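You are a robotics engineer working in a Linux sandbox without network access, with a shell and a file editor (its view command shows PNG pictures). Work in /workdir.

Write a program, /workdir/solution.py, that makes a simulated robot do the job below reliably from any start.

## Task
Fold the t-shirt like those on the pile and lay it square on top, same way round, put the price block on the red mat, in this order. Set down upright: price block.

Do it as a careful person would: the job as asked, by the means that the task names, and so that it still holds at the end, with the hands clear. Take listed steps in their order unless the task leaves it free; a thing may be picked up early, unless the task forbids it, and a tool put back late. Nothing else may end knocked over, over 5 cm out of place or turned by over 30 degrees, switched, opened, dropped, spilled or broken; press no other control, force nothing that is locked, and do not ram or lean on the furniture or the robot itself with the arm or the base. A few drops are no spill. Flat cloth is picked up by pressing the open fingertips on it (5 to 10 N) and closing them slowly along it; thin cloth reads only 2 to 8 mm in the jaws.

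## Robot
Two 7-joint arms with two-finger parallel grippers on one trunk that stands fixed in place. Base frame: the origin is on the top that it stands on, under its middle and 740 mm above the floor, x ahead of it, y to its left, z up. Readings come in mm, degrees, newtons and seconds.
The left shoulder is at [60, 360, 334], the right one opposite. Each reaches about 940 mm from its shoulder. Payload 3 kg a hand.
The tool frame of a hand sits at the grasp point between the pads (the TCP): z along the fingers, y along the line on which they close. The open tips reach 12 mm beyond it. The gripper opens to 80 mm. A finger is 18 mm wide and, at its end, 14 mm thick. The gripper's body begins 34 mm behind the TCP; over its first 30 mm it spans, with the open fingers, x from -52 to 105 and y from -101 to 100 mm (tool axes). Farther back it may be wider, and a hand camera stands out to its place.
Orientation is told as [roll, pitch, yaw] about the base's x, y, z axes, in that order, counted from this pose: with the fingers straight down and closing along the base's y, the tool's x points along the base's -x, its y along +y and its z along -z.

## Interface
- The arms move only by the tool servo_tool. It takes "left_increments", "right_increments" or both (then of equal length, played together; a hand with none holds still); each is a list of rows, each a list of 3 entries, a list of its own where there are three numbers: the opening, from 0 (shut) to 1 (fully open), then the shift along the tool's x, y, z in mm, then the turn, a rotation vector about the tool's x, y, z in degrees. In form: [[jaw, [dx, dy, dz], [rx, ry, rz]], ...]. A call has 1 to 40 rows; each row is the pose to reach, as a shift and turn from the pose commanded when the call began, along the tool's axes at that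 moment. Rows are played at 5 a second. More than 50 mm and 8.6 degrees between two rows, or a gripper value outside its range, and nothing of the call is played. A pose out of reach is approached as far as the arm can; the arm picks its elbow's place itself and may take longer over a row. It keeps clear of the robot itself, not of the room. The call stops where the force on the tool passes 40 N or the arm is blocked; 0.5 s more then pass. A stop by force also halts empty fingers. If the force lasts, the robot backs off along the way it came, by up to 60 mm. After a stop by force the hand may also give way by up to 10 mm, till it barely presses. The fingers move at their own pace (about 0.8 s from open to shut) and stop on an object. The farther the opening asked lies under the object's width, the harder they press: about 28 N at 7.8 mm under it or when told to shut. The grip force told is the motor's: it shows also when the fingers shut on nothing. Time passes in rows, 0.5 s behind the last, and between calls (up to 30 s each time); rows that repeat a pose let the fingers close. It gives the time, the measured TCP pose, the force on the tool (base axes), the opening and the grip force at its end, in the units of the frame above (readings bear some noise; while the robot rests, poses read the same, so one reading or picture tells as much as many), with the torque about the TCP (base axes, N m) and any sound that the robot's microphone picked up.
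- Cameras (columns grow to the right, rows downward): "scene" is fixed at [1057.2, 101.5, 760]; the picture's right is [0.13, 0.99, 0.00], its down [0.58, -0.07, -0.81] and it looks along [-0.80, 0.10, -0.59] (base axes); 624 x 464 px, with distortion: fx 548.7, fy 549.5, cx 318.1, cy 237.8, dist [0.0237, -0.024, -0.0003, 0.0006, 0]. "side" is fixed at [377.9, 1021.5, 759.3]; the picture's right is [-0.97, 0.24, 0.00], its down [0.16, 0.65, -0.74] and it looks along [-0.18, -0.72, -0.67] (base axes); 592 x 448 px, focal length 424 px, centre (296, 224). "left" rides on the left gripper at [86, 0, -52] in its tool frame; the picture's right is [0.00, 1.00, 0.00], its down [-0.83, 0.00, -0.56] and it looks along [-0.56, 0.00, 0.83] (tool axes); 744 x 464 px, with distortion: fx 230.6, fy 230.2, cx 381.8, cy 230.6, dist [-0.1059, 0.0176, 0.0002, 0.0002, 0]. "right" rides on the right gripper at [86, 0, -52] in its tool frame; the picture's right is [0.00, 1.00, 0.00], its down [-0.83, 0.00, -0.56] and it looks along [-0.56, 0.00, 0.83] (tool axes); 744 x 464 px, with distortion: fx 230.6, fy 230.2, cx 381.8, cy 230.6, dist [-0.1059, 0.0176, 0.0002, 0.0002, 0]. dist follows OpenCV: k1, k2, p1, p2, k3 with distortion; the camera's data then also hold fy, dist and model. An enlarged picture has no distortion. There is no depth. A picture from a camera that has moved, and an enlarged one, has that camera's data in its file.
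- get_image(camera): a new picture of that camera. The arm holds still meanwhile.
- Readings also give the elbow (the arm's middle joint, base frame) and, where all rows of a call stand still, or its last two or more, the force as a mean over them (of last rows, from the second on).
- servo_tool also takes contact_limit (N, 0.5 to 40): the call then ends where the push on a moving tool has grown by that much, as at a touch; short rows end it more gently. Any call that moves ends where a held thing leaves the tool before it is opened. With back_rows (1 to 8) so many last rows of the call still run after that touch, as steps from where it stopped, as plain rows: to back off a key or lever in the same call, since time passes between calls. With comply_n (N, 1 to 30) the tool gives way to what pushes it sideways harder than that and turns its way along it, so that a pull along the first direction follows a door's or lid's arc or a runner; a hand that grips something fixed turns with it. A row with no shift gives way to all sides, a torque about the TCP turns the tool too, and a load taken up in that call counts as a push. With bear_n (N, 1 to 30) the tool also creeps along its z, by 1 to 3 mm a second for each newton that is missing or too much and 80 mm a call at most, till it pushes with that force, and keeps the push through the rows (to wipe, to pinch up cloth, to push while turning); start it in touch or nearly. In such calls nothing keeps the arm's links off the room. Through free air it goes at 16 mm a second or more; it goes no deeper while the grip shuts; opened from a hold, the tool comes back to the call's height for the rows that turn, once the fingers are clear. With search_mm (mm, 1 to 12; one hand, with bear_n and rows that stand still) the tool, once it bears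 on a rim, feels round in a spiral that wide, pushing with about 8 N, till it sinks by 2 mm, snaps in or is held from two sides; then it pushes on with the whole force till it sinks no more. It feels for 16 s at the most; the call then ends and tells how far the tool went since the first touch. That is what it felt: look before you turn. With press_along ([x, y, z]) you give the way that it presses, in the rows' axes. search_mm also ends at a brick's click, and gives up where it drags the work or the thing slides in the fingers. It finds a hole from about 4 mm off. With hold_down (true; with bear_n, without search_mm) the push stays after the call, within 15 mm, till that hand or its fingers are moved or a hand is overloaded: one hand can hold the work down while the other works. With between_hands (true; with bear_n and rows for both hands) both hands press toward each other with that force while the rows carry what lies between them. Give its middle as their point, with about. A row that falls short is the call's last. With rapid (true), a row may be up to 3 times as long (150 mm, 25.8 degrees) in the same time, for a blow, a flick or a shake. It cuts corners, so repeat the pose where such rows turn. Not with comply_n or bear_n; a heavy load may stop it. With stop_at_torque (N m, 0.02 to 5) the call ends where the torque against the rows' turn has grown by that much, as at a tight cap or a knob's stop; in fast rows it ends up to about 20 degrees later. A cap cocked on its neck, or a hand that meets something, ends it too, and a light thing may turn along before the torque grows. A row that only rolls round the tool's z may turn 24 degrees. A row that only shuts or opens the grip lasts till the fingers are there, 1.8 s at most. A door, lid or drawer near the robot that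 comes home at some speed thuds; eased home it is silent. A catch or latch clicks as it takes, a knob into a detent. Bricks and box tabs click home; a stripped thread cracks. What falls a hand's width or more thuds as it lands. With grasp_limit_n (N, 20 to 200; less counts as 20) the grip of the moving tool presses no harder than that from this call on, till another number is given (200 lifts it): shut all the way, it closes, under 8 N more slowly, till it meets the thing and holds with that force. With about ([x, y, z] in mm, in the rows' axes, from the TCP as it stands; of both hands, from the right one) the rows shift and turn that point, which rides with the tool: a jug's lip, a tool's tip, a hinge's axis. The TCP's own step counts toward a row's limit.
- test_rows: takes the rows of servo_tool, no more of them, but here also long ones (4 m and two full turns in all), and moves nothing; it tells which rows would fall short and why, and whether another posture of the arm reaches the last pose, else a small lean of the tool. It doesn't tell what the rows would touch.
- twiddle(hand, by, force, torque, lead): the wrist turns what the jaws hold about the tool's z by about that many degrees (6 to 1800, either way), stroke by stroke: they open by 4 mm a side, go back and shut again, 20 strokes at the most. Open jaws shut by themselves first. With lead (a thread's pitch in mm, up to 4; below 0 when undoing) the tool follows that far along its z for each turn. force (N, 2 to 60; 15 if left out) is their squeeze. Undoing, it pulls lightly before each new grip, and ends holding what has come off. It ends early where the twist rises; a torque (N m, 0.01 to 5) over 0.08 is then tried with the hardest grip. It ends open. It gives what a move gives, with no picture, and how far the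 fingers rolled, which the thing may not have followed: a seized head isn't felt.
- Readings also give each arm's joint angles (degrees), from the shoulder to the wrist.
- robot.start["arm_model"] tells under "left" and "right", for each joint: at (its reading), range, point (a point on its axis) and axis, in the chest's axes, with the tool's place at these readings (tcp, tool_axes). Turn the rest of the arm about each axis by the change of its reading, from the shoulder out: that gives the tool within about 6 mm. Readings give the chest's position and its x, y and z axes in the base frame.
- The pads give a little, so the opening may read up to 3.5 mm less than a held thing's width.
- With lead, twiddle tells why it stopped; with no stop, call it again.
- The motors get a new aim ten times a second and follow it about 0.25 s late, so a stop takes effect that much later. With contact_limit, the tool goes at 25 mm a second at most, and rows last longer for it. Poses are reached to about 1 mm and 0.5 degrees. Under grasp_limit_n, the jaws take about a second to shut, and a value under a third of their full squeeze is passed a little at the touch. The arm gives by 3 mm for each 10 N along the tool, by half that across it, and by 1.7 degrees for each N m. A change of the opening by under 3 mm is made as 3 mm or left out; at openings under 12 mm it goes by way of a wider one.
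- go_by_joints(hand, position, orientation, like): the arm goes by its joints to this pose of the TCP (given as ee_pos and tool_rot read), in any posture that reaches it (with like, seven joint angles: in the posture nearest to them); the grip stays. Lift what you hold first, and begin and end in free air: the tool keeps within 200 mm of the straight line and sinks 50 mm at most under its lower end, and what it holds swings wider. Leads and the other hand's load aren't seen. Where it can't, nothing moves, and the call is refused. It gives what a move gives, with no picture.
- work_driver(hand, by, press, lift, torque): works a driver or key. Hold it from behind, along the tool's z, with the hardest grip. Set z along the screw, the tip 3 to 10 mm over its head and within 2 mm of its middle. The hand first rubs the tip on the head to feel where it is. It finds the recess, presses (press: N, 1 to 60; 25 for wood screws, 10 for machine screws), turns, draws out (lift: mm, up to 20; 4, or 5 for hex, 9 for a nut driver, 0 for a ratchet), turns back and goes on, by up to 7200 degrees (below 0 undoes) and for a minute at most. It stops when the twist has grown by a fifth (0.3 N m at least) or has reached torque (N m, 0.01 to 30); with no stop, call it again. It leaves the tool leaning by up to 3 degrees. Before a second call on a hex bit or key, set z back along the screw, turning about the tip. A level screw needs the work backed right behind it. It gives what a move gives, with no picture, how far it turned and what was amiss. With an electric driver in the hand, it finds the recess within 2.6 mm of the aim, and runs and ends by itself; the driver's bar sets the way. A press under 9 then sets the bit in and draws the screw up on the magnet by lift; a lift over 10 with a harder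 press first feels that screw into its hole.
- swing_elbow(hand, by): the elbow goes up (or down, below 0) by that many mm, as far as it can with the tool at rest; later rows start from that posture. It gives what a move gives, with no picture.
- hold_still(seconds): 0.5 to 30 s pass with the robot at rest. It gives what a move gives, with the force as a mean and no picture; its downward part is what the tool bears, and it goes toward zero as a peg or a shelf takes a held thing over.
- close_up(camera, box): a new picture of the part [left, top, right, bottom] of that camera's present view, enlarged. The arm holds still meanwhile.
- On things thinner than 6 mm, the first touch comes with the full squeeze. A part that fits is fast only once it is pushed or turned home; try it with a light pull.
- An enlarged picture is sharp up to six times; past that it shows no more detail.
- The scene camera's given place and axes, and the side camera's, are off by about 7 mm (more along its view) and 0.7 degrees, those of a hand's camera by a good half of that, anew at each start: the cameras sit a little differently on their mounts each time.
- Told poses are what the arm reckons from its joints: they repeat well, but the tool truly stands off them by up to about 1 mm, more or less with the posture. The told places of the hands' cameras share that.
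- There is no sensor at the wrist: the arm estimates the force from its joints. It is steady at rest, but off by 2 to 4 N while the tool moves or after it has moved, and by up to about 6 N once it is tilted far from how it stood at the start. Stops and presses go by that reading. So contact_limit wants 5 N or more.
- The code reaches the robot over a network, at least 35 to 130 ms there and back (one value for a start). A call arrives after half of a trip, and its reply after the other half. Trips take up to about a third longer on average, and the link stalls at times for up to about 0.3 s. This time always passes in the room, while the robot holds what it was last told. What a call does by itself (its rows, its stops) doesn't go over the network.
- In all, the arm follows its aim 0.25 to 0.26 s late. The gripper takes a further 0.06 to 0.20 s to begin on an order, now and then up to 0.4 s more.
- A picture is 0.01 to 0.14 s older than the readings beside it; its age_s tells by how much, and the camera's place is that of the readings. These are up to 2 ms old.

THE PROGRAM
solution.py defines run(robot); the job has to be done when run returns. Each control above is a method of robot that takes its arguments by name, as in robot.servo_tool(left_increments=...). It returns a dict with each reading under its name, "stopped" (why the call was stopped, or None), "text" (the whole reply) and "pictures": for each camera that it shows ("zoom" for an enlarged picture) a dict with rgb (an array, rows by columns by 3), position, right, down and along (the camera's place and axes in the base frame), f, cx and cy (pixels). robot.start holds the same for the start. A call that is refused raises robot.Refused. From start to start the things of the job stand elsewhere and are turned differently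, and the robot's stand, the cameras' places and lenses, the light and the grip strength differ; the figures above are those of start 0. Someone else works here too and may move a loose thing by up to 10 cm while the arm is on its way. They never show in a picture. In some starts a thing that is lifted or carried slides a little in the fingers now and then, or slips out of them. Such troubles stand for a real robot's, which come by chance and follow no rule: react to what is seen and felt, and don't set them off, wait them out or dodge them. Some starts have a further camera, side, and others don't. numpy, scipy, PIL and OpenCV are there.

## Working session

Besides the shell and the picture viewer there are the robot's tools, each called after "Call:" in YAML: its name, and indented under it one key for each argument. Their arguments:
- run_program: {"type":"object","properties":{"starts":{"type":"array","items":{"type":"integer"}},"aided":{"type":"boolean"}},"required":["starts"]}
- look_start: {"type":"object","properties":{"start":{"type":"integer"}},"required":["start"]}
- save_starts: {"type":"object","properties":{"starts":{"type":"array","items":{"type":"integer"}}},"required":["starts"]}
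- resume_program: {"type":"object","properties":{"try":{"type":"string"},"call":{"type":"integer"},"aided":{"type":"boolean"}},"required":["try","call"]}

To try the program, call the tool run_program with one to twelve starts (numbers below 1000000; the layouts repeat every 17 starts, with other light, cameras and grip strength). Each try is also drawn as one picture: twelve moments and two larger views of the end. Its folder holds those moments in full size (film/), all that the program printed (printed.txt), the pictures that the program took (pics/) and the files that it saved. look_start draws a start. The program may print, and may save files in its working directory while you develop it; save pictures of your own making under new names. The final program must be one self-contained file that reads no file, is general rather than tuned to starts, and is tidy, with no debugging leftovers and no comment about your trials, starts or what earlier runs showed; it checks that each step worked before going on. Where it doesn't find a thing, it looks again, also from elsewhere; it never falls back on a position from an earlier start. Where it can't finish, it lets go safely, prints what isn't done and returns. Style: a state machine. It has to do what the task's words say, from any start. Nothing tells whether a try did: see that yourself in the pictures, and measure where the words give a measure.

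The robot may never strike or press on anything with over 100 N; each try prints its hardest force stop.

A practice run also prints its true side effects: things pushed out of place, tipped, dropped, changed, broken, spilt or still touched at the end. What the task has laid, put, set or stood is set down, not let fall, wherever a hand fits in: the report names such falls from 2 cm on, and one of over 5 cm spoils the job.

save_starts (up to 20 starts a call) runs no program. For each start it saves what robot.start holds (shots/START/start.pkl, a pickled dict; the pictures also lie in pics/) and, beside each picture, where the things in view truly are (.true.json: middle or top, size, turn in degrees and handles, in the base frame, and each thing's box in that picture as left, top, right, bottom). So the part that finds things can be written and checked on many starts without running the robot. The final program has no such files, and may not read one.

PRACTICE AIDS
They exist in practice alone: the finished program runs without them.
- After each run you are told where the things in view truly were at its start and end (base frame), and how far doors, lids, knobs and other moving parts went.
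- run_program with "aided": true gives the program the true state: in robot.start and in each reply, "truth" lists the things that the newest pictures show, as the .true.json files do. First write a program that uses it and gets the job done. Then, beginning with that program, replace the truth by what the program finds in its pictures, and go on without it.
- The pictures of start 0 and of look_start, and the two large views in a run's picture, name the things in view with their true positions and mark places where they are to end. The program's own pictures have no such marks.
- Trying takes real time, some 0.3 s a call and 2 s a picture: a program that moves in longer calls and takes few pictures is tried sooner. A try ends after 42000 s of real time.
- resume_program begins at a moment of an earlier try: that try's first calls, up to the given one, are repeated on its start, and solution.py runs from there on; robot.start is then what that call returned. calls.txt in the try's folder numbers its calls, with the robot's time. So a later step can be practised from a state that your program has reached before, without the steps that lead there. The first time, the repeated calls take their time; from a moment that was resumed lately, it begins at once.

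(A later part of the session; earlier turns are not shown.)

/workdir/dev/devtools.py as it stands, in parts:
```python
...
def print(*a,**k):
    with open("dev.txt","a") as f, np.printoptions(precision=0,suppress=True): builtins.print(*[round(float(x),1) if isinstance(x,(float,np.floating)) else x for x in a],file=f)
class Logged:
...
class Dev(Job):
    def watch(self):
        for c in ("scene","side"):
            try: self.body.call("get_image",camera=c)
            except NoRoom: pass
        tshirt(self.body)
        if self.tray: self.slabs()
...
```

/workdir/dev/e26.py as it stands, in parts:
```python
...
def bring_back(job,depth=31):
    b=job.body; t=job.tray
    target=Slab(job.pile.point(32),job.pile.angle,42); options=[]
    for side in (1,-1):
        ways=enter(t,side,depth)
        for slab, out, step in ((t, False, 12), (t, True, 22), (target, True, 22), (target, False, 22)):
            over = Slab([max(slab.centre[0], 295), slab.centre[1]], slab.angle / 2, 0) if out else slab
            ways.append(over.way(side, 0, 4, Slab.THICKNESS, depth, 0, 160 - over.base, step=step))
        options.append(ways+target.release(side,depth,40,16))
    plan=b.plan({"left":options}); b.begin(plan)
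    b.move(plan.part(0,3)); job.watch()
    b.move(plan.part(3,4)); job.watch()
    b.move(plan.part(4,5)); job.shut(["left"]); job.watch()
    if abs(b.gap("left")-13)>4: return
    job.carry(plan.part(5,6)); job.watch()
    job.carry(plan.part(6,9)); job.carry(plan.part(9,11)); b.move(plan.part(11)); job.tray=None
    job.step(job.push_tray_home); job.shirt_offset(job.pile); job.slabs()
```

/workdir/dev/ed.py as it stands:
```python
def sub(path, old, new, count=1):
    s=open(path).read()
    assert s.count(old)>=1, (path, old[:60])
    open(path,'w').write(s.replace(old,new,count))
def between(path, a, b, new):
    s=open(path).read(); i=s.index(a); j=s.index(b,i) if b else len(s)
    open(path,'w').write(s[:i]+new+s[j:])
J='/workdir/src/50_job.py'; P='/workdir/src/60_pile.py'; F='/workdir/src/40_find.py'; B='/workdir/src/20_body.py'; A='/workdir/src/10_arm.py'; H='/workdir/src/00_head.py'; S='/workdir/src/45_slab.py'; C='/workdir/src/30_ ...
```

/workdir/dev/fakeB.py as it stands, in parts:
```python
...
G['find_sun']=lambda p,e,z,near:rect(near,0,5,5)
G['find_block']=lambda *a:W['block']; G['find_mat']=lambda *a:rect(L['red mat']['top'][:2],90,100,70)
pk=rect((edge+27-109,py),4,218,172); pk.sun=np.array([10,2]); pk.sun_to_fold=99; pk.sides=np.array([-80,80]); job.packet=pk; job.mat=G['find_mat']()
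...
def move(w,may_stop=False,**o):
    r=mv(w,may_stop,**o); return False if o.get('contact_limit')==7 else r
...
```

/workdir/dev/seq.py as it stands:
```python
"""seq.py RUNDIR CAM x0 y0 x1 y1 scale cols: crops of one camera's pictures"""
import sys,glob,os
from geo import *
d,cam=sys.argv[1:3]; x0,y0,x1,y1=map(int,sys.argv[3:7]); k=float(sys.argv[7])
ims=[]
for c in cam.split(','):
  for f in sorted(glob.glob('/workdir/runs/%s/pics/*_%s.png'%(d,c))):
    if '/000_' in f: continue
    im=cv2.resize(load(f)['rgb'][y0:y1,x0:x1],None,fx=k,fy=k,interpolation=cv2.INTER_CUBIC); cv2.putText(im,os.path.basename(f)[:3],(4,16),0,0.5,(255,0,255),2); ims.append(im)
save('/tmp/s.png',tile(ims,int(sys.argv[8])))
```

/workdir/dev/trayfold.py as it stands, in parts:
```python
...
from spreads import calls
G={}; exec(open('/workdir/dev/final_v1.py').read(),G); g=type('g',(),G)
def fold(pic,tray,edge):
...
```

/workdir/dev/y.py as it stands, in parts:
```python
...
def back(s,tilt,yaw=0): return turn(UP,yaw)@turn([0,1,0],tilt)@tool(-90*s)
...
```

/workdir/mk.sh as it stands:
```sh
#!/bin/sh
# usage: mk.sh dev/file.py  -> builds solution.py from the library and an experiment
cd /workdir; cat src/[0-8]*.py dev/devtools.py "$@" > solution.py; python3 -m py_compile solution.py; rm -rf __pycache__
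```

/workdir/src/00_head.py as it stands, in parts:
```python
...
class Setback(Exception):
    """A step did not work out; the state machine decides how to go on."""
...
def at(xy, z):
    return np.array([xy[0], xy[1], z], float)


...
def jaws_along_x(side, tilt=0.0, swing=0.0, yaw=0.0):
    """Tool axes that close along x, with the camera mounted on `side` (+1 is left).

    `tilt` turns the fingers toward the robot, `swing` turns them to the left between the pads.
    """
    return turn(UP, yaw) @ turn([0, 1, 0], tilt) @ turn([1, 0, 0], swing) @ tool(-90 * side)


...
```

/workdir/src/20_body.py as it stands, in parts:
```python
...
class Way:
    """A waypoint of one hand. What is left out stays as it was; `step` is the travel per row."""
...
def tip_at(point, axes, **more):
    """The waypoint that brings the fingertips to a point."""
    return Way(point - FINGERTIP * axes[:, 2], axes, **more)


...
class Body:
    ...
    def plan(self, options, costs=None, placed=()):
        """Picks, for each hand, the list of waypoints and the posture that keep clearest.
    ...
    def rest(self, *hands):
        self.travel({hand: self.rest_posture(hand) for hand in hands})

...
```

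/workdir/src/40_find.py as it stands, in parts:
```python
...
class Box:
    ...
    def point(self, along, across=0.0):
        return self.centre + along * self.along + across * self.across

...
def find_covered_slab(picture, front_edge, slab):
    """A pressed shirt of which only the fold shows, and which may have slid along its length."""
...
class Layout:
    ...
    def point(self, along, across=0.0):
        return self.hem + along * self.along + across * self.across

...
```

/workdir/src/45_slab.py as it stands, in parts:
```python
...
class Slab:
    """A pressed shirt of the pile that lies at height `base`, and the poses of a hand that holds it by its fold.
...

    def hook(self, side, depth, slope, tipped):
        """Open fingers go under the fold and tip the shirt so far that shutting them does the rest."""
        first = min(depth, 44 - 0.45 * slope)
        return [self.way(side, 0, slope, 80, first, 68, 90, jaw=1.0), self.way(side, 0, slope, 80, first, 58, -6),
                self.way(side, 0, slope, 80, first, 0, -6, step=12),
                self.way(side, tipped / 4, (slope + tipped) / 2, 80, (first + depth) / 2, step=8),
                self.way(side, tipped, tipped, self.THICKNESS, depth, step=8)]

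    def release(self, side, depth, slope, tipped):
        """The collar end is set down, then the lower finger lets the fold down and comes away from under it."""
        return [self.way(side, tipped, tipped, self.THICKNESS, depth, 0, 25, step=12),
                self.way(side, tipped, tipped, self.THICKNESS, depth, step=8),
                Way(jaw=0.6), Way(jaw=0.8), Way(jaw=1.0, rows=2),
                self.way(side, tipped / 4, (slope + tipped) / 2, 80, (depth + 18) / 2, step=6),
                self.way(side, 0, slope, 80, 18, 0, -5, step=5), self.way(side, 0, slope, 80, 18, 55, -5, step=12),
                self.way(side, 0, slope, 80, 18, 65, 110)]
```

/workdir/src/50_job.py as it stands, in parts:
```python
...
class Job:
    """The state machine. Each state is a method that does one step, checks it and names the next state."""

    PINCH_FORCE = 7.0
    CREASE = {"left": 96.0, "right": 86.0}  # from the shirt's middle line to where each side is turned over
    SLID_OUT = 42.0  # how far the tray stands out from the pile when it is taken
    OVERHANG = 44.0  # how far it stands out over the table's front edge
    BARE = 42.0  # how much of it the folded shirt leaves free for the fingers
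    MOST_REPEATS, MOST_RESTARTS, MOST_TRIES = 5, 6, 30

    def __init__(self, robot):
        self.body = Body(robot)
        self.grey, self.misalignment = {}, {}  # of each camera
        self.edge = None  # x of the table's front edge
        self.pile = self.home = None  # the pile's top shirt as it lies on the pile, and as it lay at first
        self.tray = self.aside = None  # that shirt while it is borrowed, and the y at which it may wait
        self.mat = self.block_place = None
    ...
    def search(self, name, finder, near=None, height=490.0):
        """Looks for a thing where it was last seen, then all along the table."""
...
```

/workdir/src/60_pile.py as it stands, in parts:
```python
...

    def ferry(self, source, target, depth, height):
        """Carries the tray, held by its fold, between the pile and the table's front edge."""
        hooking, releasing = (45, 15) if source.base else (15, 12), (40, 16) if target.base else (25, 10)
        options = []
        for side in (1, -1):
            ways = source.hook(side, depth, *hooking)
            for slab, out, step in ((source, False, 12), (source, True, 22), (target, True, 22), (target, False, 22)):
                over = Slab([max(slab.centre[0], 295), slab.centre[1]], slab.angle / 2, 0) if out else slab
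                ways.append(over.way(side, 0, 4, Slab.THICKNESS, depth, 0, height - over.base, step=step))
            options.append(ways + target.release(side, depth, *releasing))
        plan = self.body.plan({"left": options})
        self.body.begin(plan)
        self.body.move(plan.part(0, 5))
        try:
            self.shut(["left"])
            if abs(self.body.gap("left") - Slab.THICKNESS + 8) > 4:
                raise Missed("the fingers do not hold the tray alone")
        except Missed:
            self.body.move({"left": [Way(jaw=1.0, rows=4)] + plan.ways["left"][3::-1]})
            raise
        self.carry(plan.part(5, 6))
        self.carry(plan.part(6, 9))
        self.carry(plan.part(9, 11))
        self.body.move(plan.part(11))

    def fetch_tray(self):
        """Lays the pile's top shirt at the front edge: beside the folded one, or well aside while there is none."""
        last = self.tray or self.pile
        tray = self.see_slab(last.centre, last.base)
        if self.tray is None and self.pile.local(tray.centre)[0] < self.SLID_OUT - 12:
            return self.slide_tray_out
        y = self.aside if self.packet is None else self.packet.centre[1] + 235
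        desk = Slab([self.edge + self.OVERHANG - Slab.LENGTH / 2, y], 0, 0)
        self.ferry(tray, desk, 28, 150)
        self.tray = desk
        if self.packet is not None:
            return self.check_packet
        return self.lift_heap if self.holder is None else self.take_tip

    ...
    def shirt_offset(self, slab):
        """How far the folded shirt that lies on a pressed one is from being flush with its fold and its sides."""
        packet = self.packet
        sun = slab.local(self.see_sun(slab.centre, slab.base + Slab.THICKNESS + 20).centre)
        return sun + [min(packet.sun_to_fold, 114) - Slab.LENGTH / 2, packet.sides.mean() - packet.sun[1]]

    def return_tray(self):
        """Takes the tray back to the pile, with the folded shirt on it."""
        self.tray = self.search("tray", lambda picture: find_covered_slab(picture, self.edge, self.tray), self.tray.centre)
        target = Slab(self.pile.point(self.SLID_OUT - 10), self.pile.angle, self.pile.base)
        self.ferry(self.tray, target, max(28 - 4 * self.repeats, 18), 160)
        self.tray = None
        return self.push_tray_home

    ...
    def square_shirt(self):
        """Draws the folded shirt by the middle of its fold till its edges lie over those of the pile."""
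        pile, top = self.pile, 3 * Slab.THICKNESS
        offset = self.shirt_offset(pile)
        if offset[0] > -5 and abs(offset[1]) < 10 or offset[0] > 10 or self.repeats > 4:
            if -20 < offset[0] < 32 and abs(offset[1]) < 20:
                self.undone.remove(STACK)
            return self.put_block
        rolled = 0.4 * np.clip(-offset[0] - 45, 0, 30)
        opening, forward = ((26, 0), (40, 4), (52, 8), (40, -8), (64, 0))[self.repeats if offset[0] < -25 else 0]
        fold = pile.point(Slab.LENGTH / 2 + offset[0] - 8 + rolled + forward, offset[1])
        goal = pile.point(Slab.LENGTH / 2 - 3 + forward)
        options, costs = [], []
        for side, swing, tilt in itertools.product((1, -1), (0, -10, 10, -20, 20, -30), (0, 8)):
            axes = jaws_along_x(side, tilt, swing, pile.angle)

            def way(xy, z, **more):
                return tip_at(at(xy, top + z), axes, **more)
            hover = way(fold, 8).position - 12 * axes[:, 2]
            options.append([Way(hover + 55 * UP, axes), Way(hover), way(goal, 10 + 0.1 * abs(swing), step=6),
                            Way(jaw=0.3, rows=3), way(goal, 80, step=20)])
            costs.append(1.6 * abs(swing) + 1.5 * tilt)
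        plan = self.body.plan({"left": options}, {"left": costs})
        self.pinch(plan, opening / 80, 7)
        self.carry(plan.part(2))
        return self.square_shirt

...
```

```bash
cd /workdir && cut -c1-170 runs/043_start109/dev.txt; cd dev; python3 seq.py 043_start109 scene 330 140 600 420 1.6 3
```

```text
  #1 servo t=415 (+3.6, real 20) L [572, 252, 125] [-75, 0, -90] F[-1, 0, 1] gap 80.0/0.1 
  #2 go_by t=418 (+2.9, real 2) L [464, 252, 399] [0, 34, 0] F[-2, 0, 1] gap 80.0/0.1 
PLAN run 9 {'l': 0, 'r': 0} between=9@[508, 315, 112]
  #4 go_by t=421 (+3.3, real 2) L [481, 318, 108] [0, -8, -90] F[-1, -1, 1] gap 80.0/0.1 
  #5 go_by t=424 (+2.8, real 2) R [480, 187, 108] [0, -8, 90] F[0, -1, 1] gap 27.8/0.1 
  #6 servo t=426 (+1.5, real 9) L [480, 317, 52] [0, -8, -90] F[-2, 1, 2] gap 25.6/0.2 R [480, 186, 53] [0, -8, 89] F[0, 0, 3] gap 27.8/0.0 
  #7 servo t=427 (+1.8, real 19) L [480, 316, 46] [0, -8, -90] F[-2, 0, 4] gap 25.6/0.3 R [481, 187, 45] [0, -8, 90] F[1, -1, 3] gap 24.9/0.1 
  #8 servo t=429 (+1.6, real 19) L [481, 316, 44] [0, -8, -90] F[-1, 0, 4] gap 25.7/0.2 R [481, 188, 42] [0, -8, 90] F[0, -2, 4] gap 25.0/0.5 
  #9 servo t=435 (+6.4, real 101) L [481, 316, 43] [0, -8, -90] F[0, -1, 7] gap 7.0/14.4 R [481, 189, 41] [0, -8, 90] F[1, 1, 7] gap 3.6/29.3 
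  #10 servo t=436 (+0.8, real 13) L [480, 316, 48] [0, -8, -90] F[0, 0, 1] gap 6.5/13.3 R [480, 188, 45] [0, -8, 90] F[1, 0, 1] gap 3.6/29.3 
  #11 servo t=439 (+3.3, real 43) L [507, 315, 111] [0, -8, -90] F[-1, 0, 0] gap 23.6/0.0 R [507, 187, 109] [0, -8, 90] F[0, 0, 1] gap 23.6/0.1 
  #12 go_by t=442 (+2.8, real 4) R [459, -361, 360] [0, 0, 0] F[1, -1, 2] gap 23.6/0.0 
  #13 go_by t=445 (+3.0, real 2) L [456, 253, 399] [0, 34, 0] F[-1, 0, 0] gap 23.6/0.1 
  #14 servo t=447 (+1.5, real 1) L [457, 253, 399] [0, 34, 0] F[-1, 0, 0] gap 80.0/0.0 
offset [-0. -2.]
  truth [[342, 239, 35], [349, 278, 30], [344, 290, 31], [370, 219, 30]] [302, 244, 43] 76 0.3
  T [422, 256, 10] y88.0 t0|
  T [422, 256, 10] y88.0 t0|
PLAN bring_back 35 {'l': 1}
  #18 go_by t=450 (+3.4, real 2) L [559, 252, 104] [70, 0, 90] F[-1, 1, 3] gap 80.0/0.1 
  #19 servo t=452 (+1.8, real 4) L [536, 251, 12] [81, 0, 90] F[-3, 1, 1] gap 29.6/0.0 
  truth [[342, 239, 35], [349, 278, 30], [344, 290, 31], [370, 219, 30]] [302, 244, 43] 76 0.3
  T [422, 256, 10] y88.0 t0|
  #22 servo t=454 (+2.1, real 14) L [503, 252, 10] [87, 0, 90] F[0, 1, 1] gap 29.7/0.0 
  truth [[342, 239, 34], [349, 278, 30], [343, 290, 31], [370, 219, 30]] [301, 244, 41] 76 0.2
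  T [422, 256, 10] y88.0 t0|
  #25 servo t=456 (+1.5, real 10) L [502, 252, 24] [86, 0, 90] F[-3, 0, -1] gap 29.7/0.2 
  #26 servo t=457 (+1.4, real 10) L [502, 252, 24] [86, 0, 90] F[-2, 1, 0] gap 13.8/29.3 
  truth [[338, 239, 34], [345, 278, 30], [340, 290, 31], [367, 219, 32]] [294, 245, 35] 74 0.2
  T [421, 256, 17] y88.0 t4|
  #29 servo t=460 (+3.4, real 21) L [502, 252, 168] [86, 0, 90] F[-3, 1, 0] gap 13.8/29.4 
  truth [[336, 239, 180], [344, 278, 176], [338, 290, 177], [365, 219, 178]] [293, 246, 181] 220 0.2
  T [421, 256, 163] y88.0 t4|
  #32 servo t=466 (+5.2, real 34) L [248, 518, 168] [86, 0, 68] F[-1, 1, 1] gap 13.8/29.2 
  #33 servo t=468 (+2.2, real 16) L [238, 522, 104] [74, 0, 68] F[0, 1, 2] gap 13.6/29.1 
  #34 servo t=473 (+5.5, real 41) L [298, 498, 178] [50, 0, 68] F[-1, 1, 0] gap 79.8/0.0 
STATE push_tray_home call 34
PLAN push_tray_home 35 {'l': 1}
  #35 go_by t=477 (+3.4, real 2) L [328, 486, 131] [0, 40, -22] F[-2, 1, 4] gap 79.8/0.0 
  #36 servo t=481 (+4.0, real 18) L [291, 501, 152] [0, 40, -22] F[-2, 2, 1] gap 79.8/0.0 
  #37 go_by t=482 (+1.7, real 2) L [212, 563, 399] [0, 34, 0] F[-1, 0, 0] gap 79.8/0.1 
offset [-27.  -3.]
  truth [[46, 582, 75], [65, 616, 71], [64, 629, 73], [66, 553, 71]] [6, 603, 76] 115 0.3
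  T [137, 566, 52] y69.0 t0| [135, 573, 31] y69.0 t0| [128, 567, 10] y66.0 t0|
```

View /tmp/s.png

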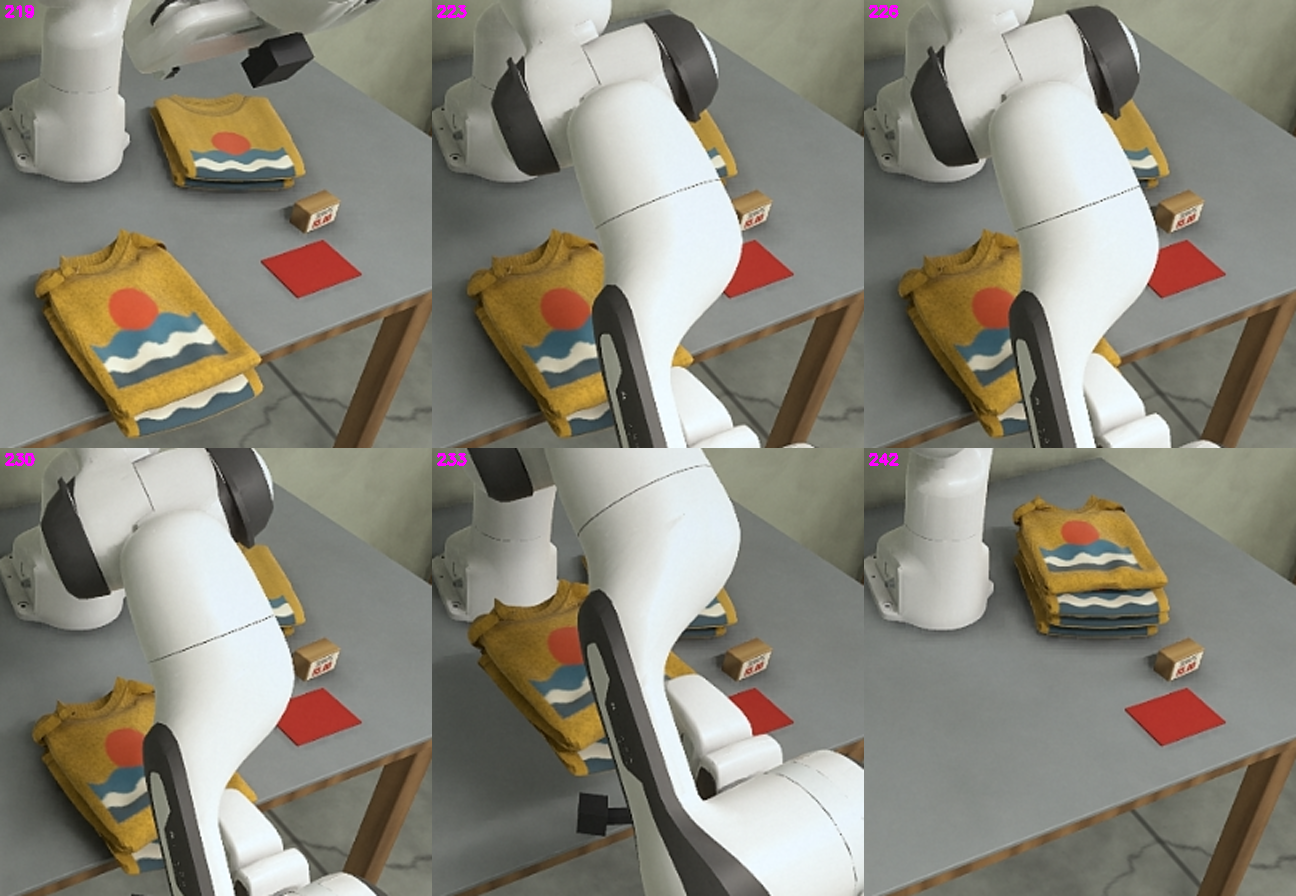

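```bash
cd /workdir && for d in runs/03[5-7]*; do grep -q "on tray" $d/dev.txt && echo -n "$(grep 'on tray' $d/dev.txt | tail -1 | cut -c9-)$(grep '^offset' $d/dev.txt | head -1 | cut -c7-) | "; done; echo; cat > /tmp/ed2.py <<'E'
import sys; sys.path.insert(0,'/workdir/dev')
from ed import *
between(S,'    def hook(self','    def release(self','''    def hook(self, side, depth):
        """On the pile: steep, open fingers go under the fold and tip the shirt till shutting them does the rest."""
        slope, tipped, first = 45, 15, 24
        return [self.way(side, 0, slope, 80, first, 68, 90, jaw=1.0), self.way(side, 0, slope, 80, first, 58, -6),
                self.way(side, 0, slope, 80, first, 0, -6, step=12),
                self.way(side, tipped / 4, (slope + tipped) / 2, 80, (first + depth) / 2, step=8),
                self.way(side, tipped, tipped, self.THICKNESS, depth, step=8)]

    def clamp(self, side, depth):
        """At the table's edge: level, half-shut fingers slide onto the fold, and so under what lies on it."""
        def way(reach, slope, lift=0.0, **more):
            return tip_at(at(self.point(self.LENGTH / 2 - reach), self.base + 10 + lift),
                          jaws_along_x(side, 90 - slope, 0, self.angle), **more)
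        return [way(-25, 20, 90, jaw=30 / 80), way(-16, 15), way(-2, 10, step=7), way(depth, 3, step=5),
                self.way(side, 4, 4, self.THICKNESS, depth, step=6)]

''')
between(S,'    def release(self','        return [self.way(side, tipped, tipped','''    def release(self, side, depth):
        """The collar end is set down, then the lower finger lets the fold down and comes away from under it."""
        slope, tipped = (40, 16) if self.base else (25, 10)
''')
between(P,'    def ferry(self','            for slab, out, step in','''    def ferry(self, source, target, height):
        """Carries the tray, held by its fold, between the pile and the table's front edge."""
        depth = 28 if source.base else min(31, source.point(Slab.LENGTH / 2)[0] - self.edge - 5)
        if depth < 25:
            raise Setback("the tray does not overhang the front edge")
        options = []
        for side in (1, -1):
            ways = source.hook(side, depth) if source.base else source.clamp(side, depth)
''')
sub(P,'target.release(side, depth, *releasing)','target.release(side, depth)')
sub(P,'''            self.body.move({"left": [Way(jaw=1.0, rows=4)] + plan.ways["left"][3::-1]})
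''','''            back = plan.ways["left"][3::-1]
            self.body.move({"left": [Way(jaw=back[-1].jaw, rows=4)] + back})
''')
sub(P,'self.ferry(tray, desk, 28, 150)','self.ferry(tray, desk, 150)')
between(P,'''        self.tray = self.search("tray"''','''        self.tray = None
        return self.push_tray_home''','''        last = self.tray
        self.tray = self.search("tray", lambda picture: find_covered_slab(picture, self.edge, last), last.centre)
        self.ferry(self.tray, Slab(self.pile.point(self.SLID_OUT - 10), self.pile.angle, self.pile.base), 160)
''')
sub(J,'OVERHANG = 44.0','OVERHANG = 48.0')
sub(J,'''    BARE = 42.0  # how much of it the folded shirt leaves free for the fingers
''','''    BARE = 4.0  # how much of it the folded shirt leaves uncovered
''')
sub(P,'if offset[0] > -5 and abs(offset[1]) < 10 or offset[0] > 10 or self.repeats > 4:','if offset[0] > -14 and abs(offset[1]) < 12 or offset[0] > 10 or self.repeats > 4:')
E
python3 /tmp/ed2.py; cat > dev/e27.py <<'E'
class Exp(Dev):
    def shut(self,*a,**k):
        f=sys._getframe(1).f_code.co_name=="ferry" and self.tray is not None
        if f: self.watch()
        try: return super().shut(*a,**k)
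        finally:
            if f: self.watch()
    def return_tray(self):
        if self.holder is None: self.shirt_offset(self.tray)
        return super().return_tray()
def run(robot):
    job=Exp(Logged(robot)); job.MOST_RESTARTS=2; job.MOST_TRIES=9; job.MOST_REPEATS=3
    job.BARE=(10.0,2.0,-6.0)[int(abs(robot.start["left_ee_pos"][0])*10+abs(robot.start["right_ee_pos"][1])*10)%3]; print("BARE",job.BARE)
    try: job.run()
    except Exception:
        import traceback; print(traceback.format_exc())
    print("END"); job.watch()
E
./mk.sh dev/e27.py; cd dev; sed -i "s/^G\['find_block'\]=/G['find_covered_slab']=lambda p,e,s:s\nG['find_block']=/" fakeB.py; for n in 3 8 5; do timeout 250 python3 fakeB.py $n 2>&1 | tail -14 | cut -c1-200; done; grep -n "find_block'\]" fakeD.py | cut -c1-100
```

```text
[-34.   2.] [-44.   1.] | [-39.   1.] [-68.  -2.] | [-40.  -3.] [-43.  -6.] | [-41.   5.] [-43.   3.] | [-44.   1.] [-57.   1.] | [-44.  -3.] [-59.  -8.] | [-39.  -5.] [-53.  -1.] | [-48.   5.] [-53.   4.] | [-44.  -0.] [-48.  -2.] | [-41.  -6.] [-42. -10.] | [-41.   2.] [-41.   3.] | [-41.  -0.] [-50.   3.] | [-45.   1.] [-52.   2.] | [-39.   0.] [-44.  -4.] | [-40.  -2.] [-40.  -2.] | [-38.  -0.] [-41.  -2.] | [-40.  -1.] [-43.  -3.] | [-40.   1.] [-41.  -3.] | [-40.  -3.] [-41.  -6.] | [-42.   0.] [-49.  -2.] | 
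LAYOUT 3
    block -> [382. 835.]
    PLAN square_shirt 28 {'l': 12}
    PLAN square_shirt 28 {'l': 12}
    block -> [347. 565.]
     !! clearance {'left': 7, 'between': 454}
     !! clearance {'left': 7, 'between': 454}
     !! clearance {'left': 7, 'between': 454}
     !! clearance {'left': 7, 'between': 454}
     !! clearance {'left': 9, 'between': 454}
    PLAN square_shirt 7 {'l': 13} l.joint4=7@[271, 545, 122]
     !! clearance {'left': 8, 'between': 454}
     !! clearance {'left': 7, 'between': 454}
     !! clearance {'left': 7, 'between': 454}
     !! clearance {'left': 7, 'between': 454}
     !! clearance {'left': 7, 'between': 454}
     !! clearance {'left': 7, 'between': 454}
     !! clearance {'left': 9, 'between': 454}
    block -> [397. 465.]
LAYOUT 5
    PLAN square_shirt 13 {'l': 1} l.joint4=12@[235, 592, 94]
    PLAN square_shirt 13 {'l': 1} l.joint4=12@[232, 595, 94]
    block -> [397. 565.]
16:G['find_block']=lambda *a:W['block']; G['find_mat']=lambda *a:rect(L['red mat']['top'][:2],90,100
```

```bash
cd /workdir; ls; ls runs | tail -20; cat dev/e27.py; wc -l src/*.py solution.py; cat mk.sh final.sh
```

```text
dev
final.sh
mk.sh
pics
runs
shots
solution.py
src
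start0
037_start74
037_start77
037_start94
038_start100
038_start101
038_start102
038_start103
038_start104
038_start105
038_start106
038_start107
038_start108
038_start109
038_start110
038_start111
039_start109
040_start109
041_start109
042_start109
043_start109
class Exp(Dev):
    def shut(self,*a,**k):
        f=sys._getframe(1).f_code.co_name=="ferry" and self.tray is not None
        if f: self.watch()
        try: return super().shut(*a,**k)
        finally:
            if f: self.watch()
    def return_tray(self):
        if self.holder is None: self.shirt_offset(self.tray)
        return super().return_tray()
def run(robot):
    job=Exp(Logged(robot)); job.MOST_RESTARTS=2; job.MOST_TRIES=9; job.MOST_REPEATS=3
    job.BARE=(10.0,2.0,-6.0)[int(abs(robot.start["left_ee_pos"][0])*10+abs(robot.start["right_ee_pos"][1])*10)%3]; print("BARE",job.BARE)
    try: job.run()
    except Exception:
        import traceback; print(traceback.format_exc())
    print("END"); job.watch()
    99 src/00_head.py
   152 src/10_arm.py
   284 src/20_body.py
   114 src/30_picture.py
   281 src/40_find.py
    72 src/45_slab.py
   551 src/50_job.py
   354 src/60_pile.py
  2011 solution.py
  3918 total
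#!/bin/sh
# usage: mk.sh dev/file.py  -> builds solution.py from the library and an experiment
cd /workdir; cat src/[0-8]*.py dev/devtools.py "$@" > solution.py; python3 -m py_compile solution.py; rm -rf __pycache__
#!/bin/sh
cd /workdir; cat src/[0-8]*.py > solution.py; python3 -m py_compile solution.py; rm -rf __pycache__
```

```bash
cd /workdir; cat src/00_head.py src/45_slab.py
```

```text
"""Fold a crumpled t-shirt, lay it on the pile, then put the price block on the red mat.

The job is a state machine (class Job). Without setbacks it goes through these states:

  survey                                        find the table's edge, the mat and the pile
  lift_heap, take_tip, spread_hem, lay_flat     hang the shirt up, hold it out, and lay it flat, print down
  measure_shirt, fold_left_side, fold_right_side, fold_in_half, check_packet
  clear_front, slide_tray_out, fetch_tray       borrow the pile's stiff top shirt as a tray
  load_tray, return_tray, push_tray_home        carry the folded shirt to the pile on it
  square_shirt                                  draw the shirt flush with the pile
  put_block

A pile that stands in the middle of the table is pushed aside for the folding and then pushed back.
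Lengths are in mm and angles in degrees, in the robot's base frame, unless said otherwise.
"""
import collections
import contextlib
import itertools

import cv2
import numpy as np
from scipy import ndimage
from scipy.spatial.transform import Rotation

HANDS = ("left", "right")
SIDE = {"left": 1, "right": -1}
OTHER = {"left": "right", "right": "left"}
UP = np.array([0.0, 0.0, 1.0])
POINTING_DOWN = np.diag([-1.0, 1.0, -1.0])
FINGERTIP = 12.0

SHIRT_WIDTH, SHIRT_LENGTH = 315.0, 425.0
FOLDED_WIDTH, FOLDED_LENGTH = 189.0, 229.0
WORKSPACE_SIDES = (-730.0, 1200.0)
WIDEST_TABLE = 930.0
BLOCK_SIZE = (56.0, 28.0, 36.0)
MAT_SIZE = (100.0, 70.0, 3.0)

FOLD, STACK, PLACE = "fold the t-shirt", "lay it square on the pile", "put the price block on the red mat"


class Setback(Exception):
    """A step did not work out; the state machine decides how to go on."""


class NoRoom(Setback):
    """The arms cannot make a move without touching something; nothing has moved."""


class Missed(Setback):
    """A grip took nothing, and all lies as it did."""


def unit(v):
    v = np.asarray(v, float)
    return v / (np.linalg.norm(v) + 1e-12)


def heading(v):
    return float(np.degrees(np.arctan2(v[1], v[0])))


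def direction(angle):
    return np.array([np.cos(np.radians(angle)), np.sin(np.radians(angle))])


def leftward(v):
    return np.array([-v[1], v[0]])


def wrap(angle, period=360.0):
    return (angle + period / 2) % period - period / 2


def at(xy, z):
    return np.array([xy[0], xy[1], z], float)


def turn(axis, angle):
    return Rotation.from_rotvec(unit(axis) * np.radians(angle)).as_matrix()


def tool(yaw, pitch=0.0, roll=0.0):
    """Tool axes. The camera faces `yaw`; a positive pitch swings the fingers back, toward its mount."""
    return Rotation.from_euler("xyz", [roll, pitch, yaw], degrees=True).as_matrix() @ POINTING_DOWN


def jaws_along_x(side, tilt=0.0, swing=0.0, yaw=0.0):
    """Tool axes that close along x, with the camera mounted on `side` (+1 is left).

    `tilt` turns the fingers toward the robot, `swing` turns them to the left between the pads.
    """
    return turn(UP, yaw) @ turn([0, 1, 0], tilt) @ turn([1, 0, 0], swing) @ tool(-90 * side)


def tool_angles(axes):
    return Rotation.from_matrix(axes @ POINTING_DOWN).as_euler("xyz", degrees=True)


# ---------------------------------------------------------------------------- carrying a pressed shirt

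class Slab:
    """A pressed shirt of the pile that lies at height `base`, and the poses of a hand that holds it by its fold.

    `along` runs from the collar to the fold. The lower finger reaches `depth` under the fold and tips the
    shirt up about its collar end; `slope` is that of the fingers.
    """

    LENGTH, THICKNESS = 216.0, 21.0
    SUN = 32.0  # from the middle to the sun of its print

    def __init__(self, centre, angle, base):
        self.centre, self.angle, self.base = np.array(centre, float), wrap(angle), base
        self.along = direction(angle)
        self.across = leftward(self.along)

    point, local = Box.point, Box.local

    def is_in_the_middle(self):
        """Whether it lies where the t-shirt is spread out."""
        return abs(self.centre[1]) < 360

    def shoved_to(self, goal):
        """The side toward which it is pushed (as a turn from `along`), and its poses on a curve to the goal."""
        side, path = 90 * round(heading(self.local(goal.centre)) / 90), [self]
        while len(path) < 50:
            now = path[-1]
            ahead, gap = direction(now.angle + side), goal.centre - now.centre
            left = gap @ ahead
            if left < 7:
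                break
            bend = (6 * (gap @ leftward(ahead)) / left - 2 * np.radians(wrap(goal.angle - now.angle))) / left
            bend = np.clip(bend, -1 / 160, 1 / 160) * (left > 60)
            path.append(Slab(now.centre + 14 * ahead, now.angle + np.degrees(14 * bend), self.base))
        return side, path

    def way(self, side, tipped, slope, opening, depth, forward=0.0, lift=0.0, **more):
        """The waypoint at which the lower finger bears the fold, with the shirt tipped up by an angle."""
        axes = jaws_along_x(side, 90 - slope, 0, self.angle)
        x, z = self.LENGTH * direction(tipped)
        fold = at(self.point(x - self.LENGTH / 2 + forward), self.base + z + lift)
        upward = axes[:, 1] * np.sign(axes[2, 1])
        return Way(fold + (depth - FINGERTIP) * axes[:, 2] + opening / 2 * upward, axes, **more)

    def hook(self, side, depth):
        """On the pile: steep, open fingers go under the fold and tip the shirt till shutting them does the rest."""
        slope, tipped, first = 45, 15, 24
        return [self.way(side, 0, slope, 80, first, 68, 90, jaw=1.0), self.way(side, 0, slope, 80, first, 58, -6),
                self.way(side, 0, slope, 80, first, 0, -6, step=12),
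                self.way(side, tipped / 4, (slope + tipped) / 2, 80, (first + depth) / 2, step=8),
                self.way(side, tipped, tipped, self.THICKNESS, depth, step=8)]

    def clamp(self, side, depth):
        """At the table's edge: level, half-shut fingers slide onto the fold, and so under what lies on it."""
        def way(reach, slope, lift=0.0, **more):
            return tip_at(at(self.point(self.LENGTH / 2 - reach), self.base + 10 + lift),
                          jaws_along_x(side, 90 - slope, 0, self.angle), **more)
        return [way(-25, 20, 90, jaw=30 / 80), way(-16, 15), way(-2, 10, step=7), way(depth, 3, step=5),
                self.way(side, 4, 4, self.THICKNESS, depth, step=6)]

    def release(self, side, depth):
        """The collar end is set down, then the lower finger lets the fold down and comes away from under it."""
        slope, tipped = (40, 16) if self.base else (25, 10)
        return [self.way(side, tipped, tipped, self.THICKNESS, depth, 0, 25, step=12),
                self.way(side, tipped, tipped, self.THICKNESS, depth, step=8),
                Way(jaw=0.6), Way(jaw=0.8), Way(jaw=1.0, rows=2),
                self.way(side, tipped / 4, (slope + tipped) / 2, 80, (depth + 18) / 2, step=6),
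                self.way(side, 0, slope, 80, 18, 0, -5, step=5), self.way(side, 0, slope, 80, 18, 55, -5, step=12),
                self.way(side, 0, slope, 80, 18, 65, 110)]
```

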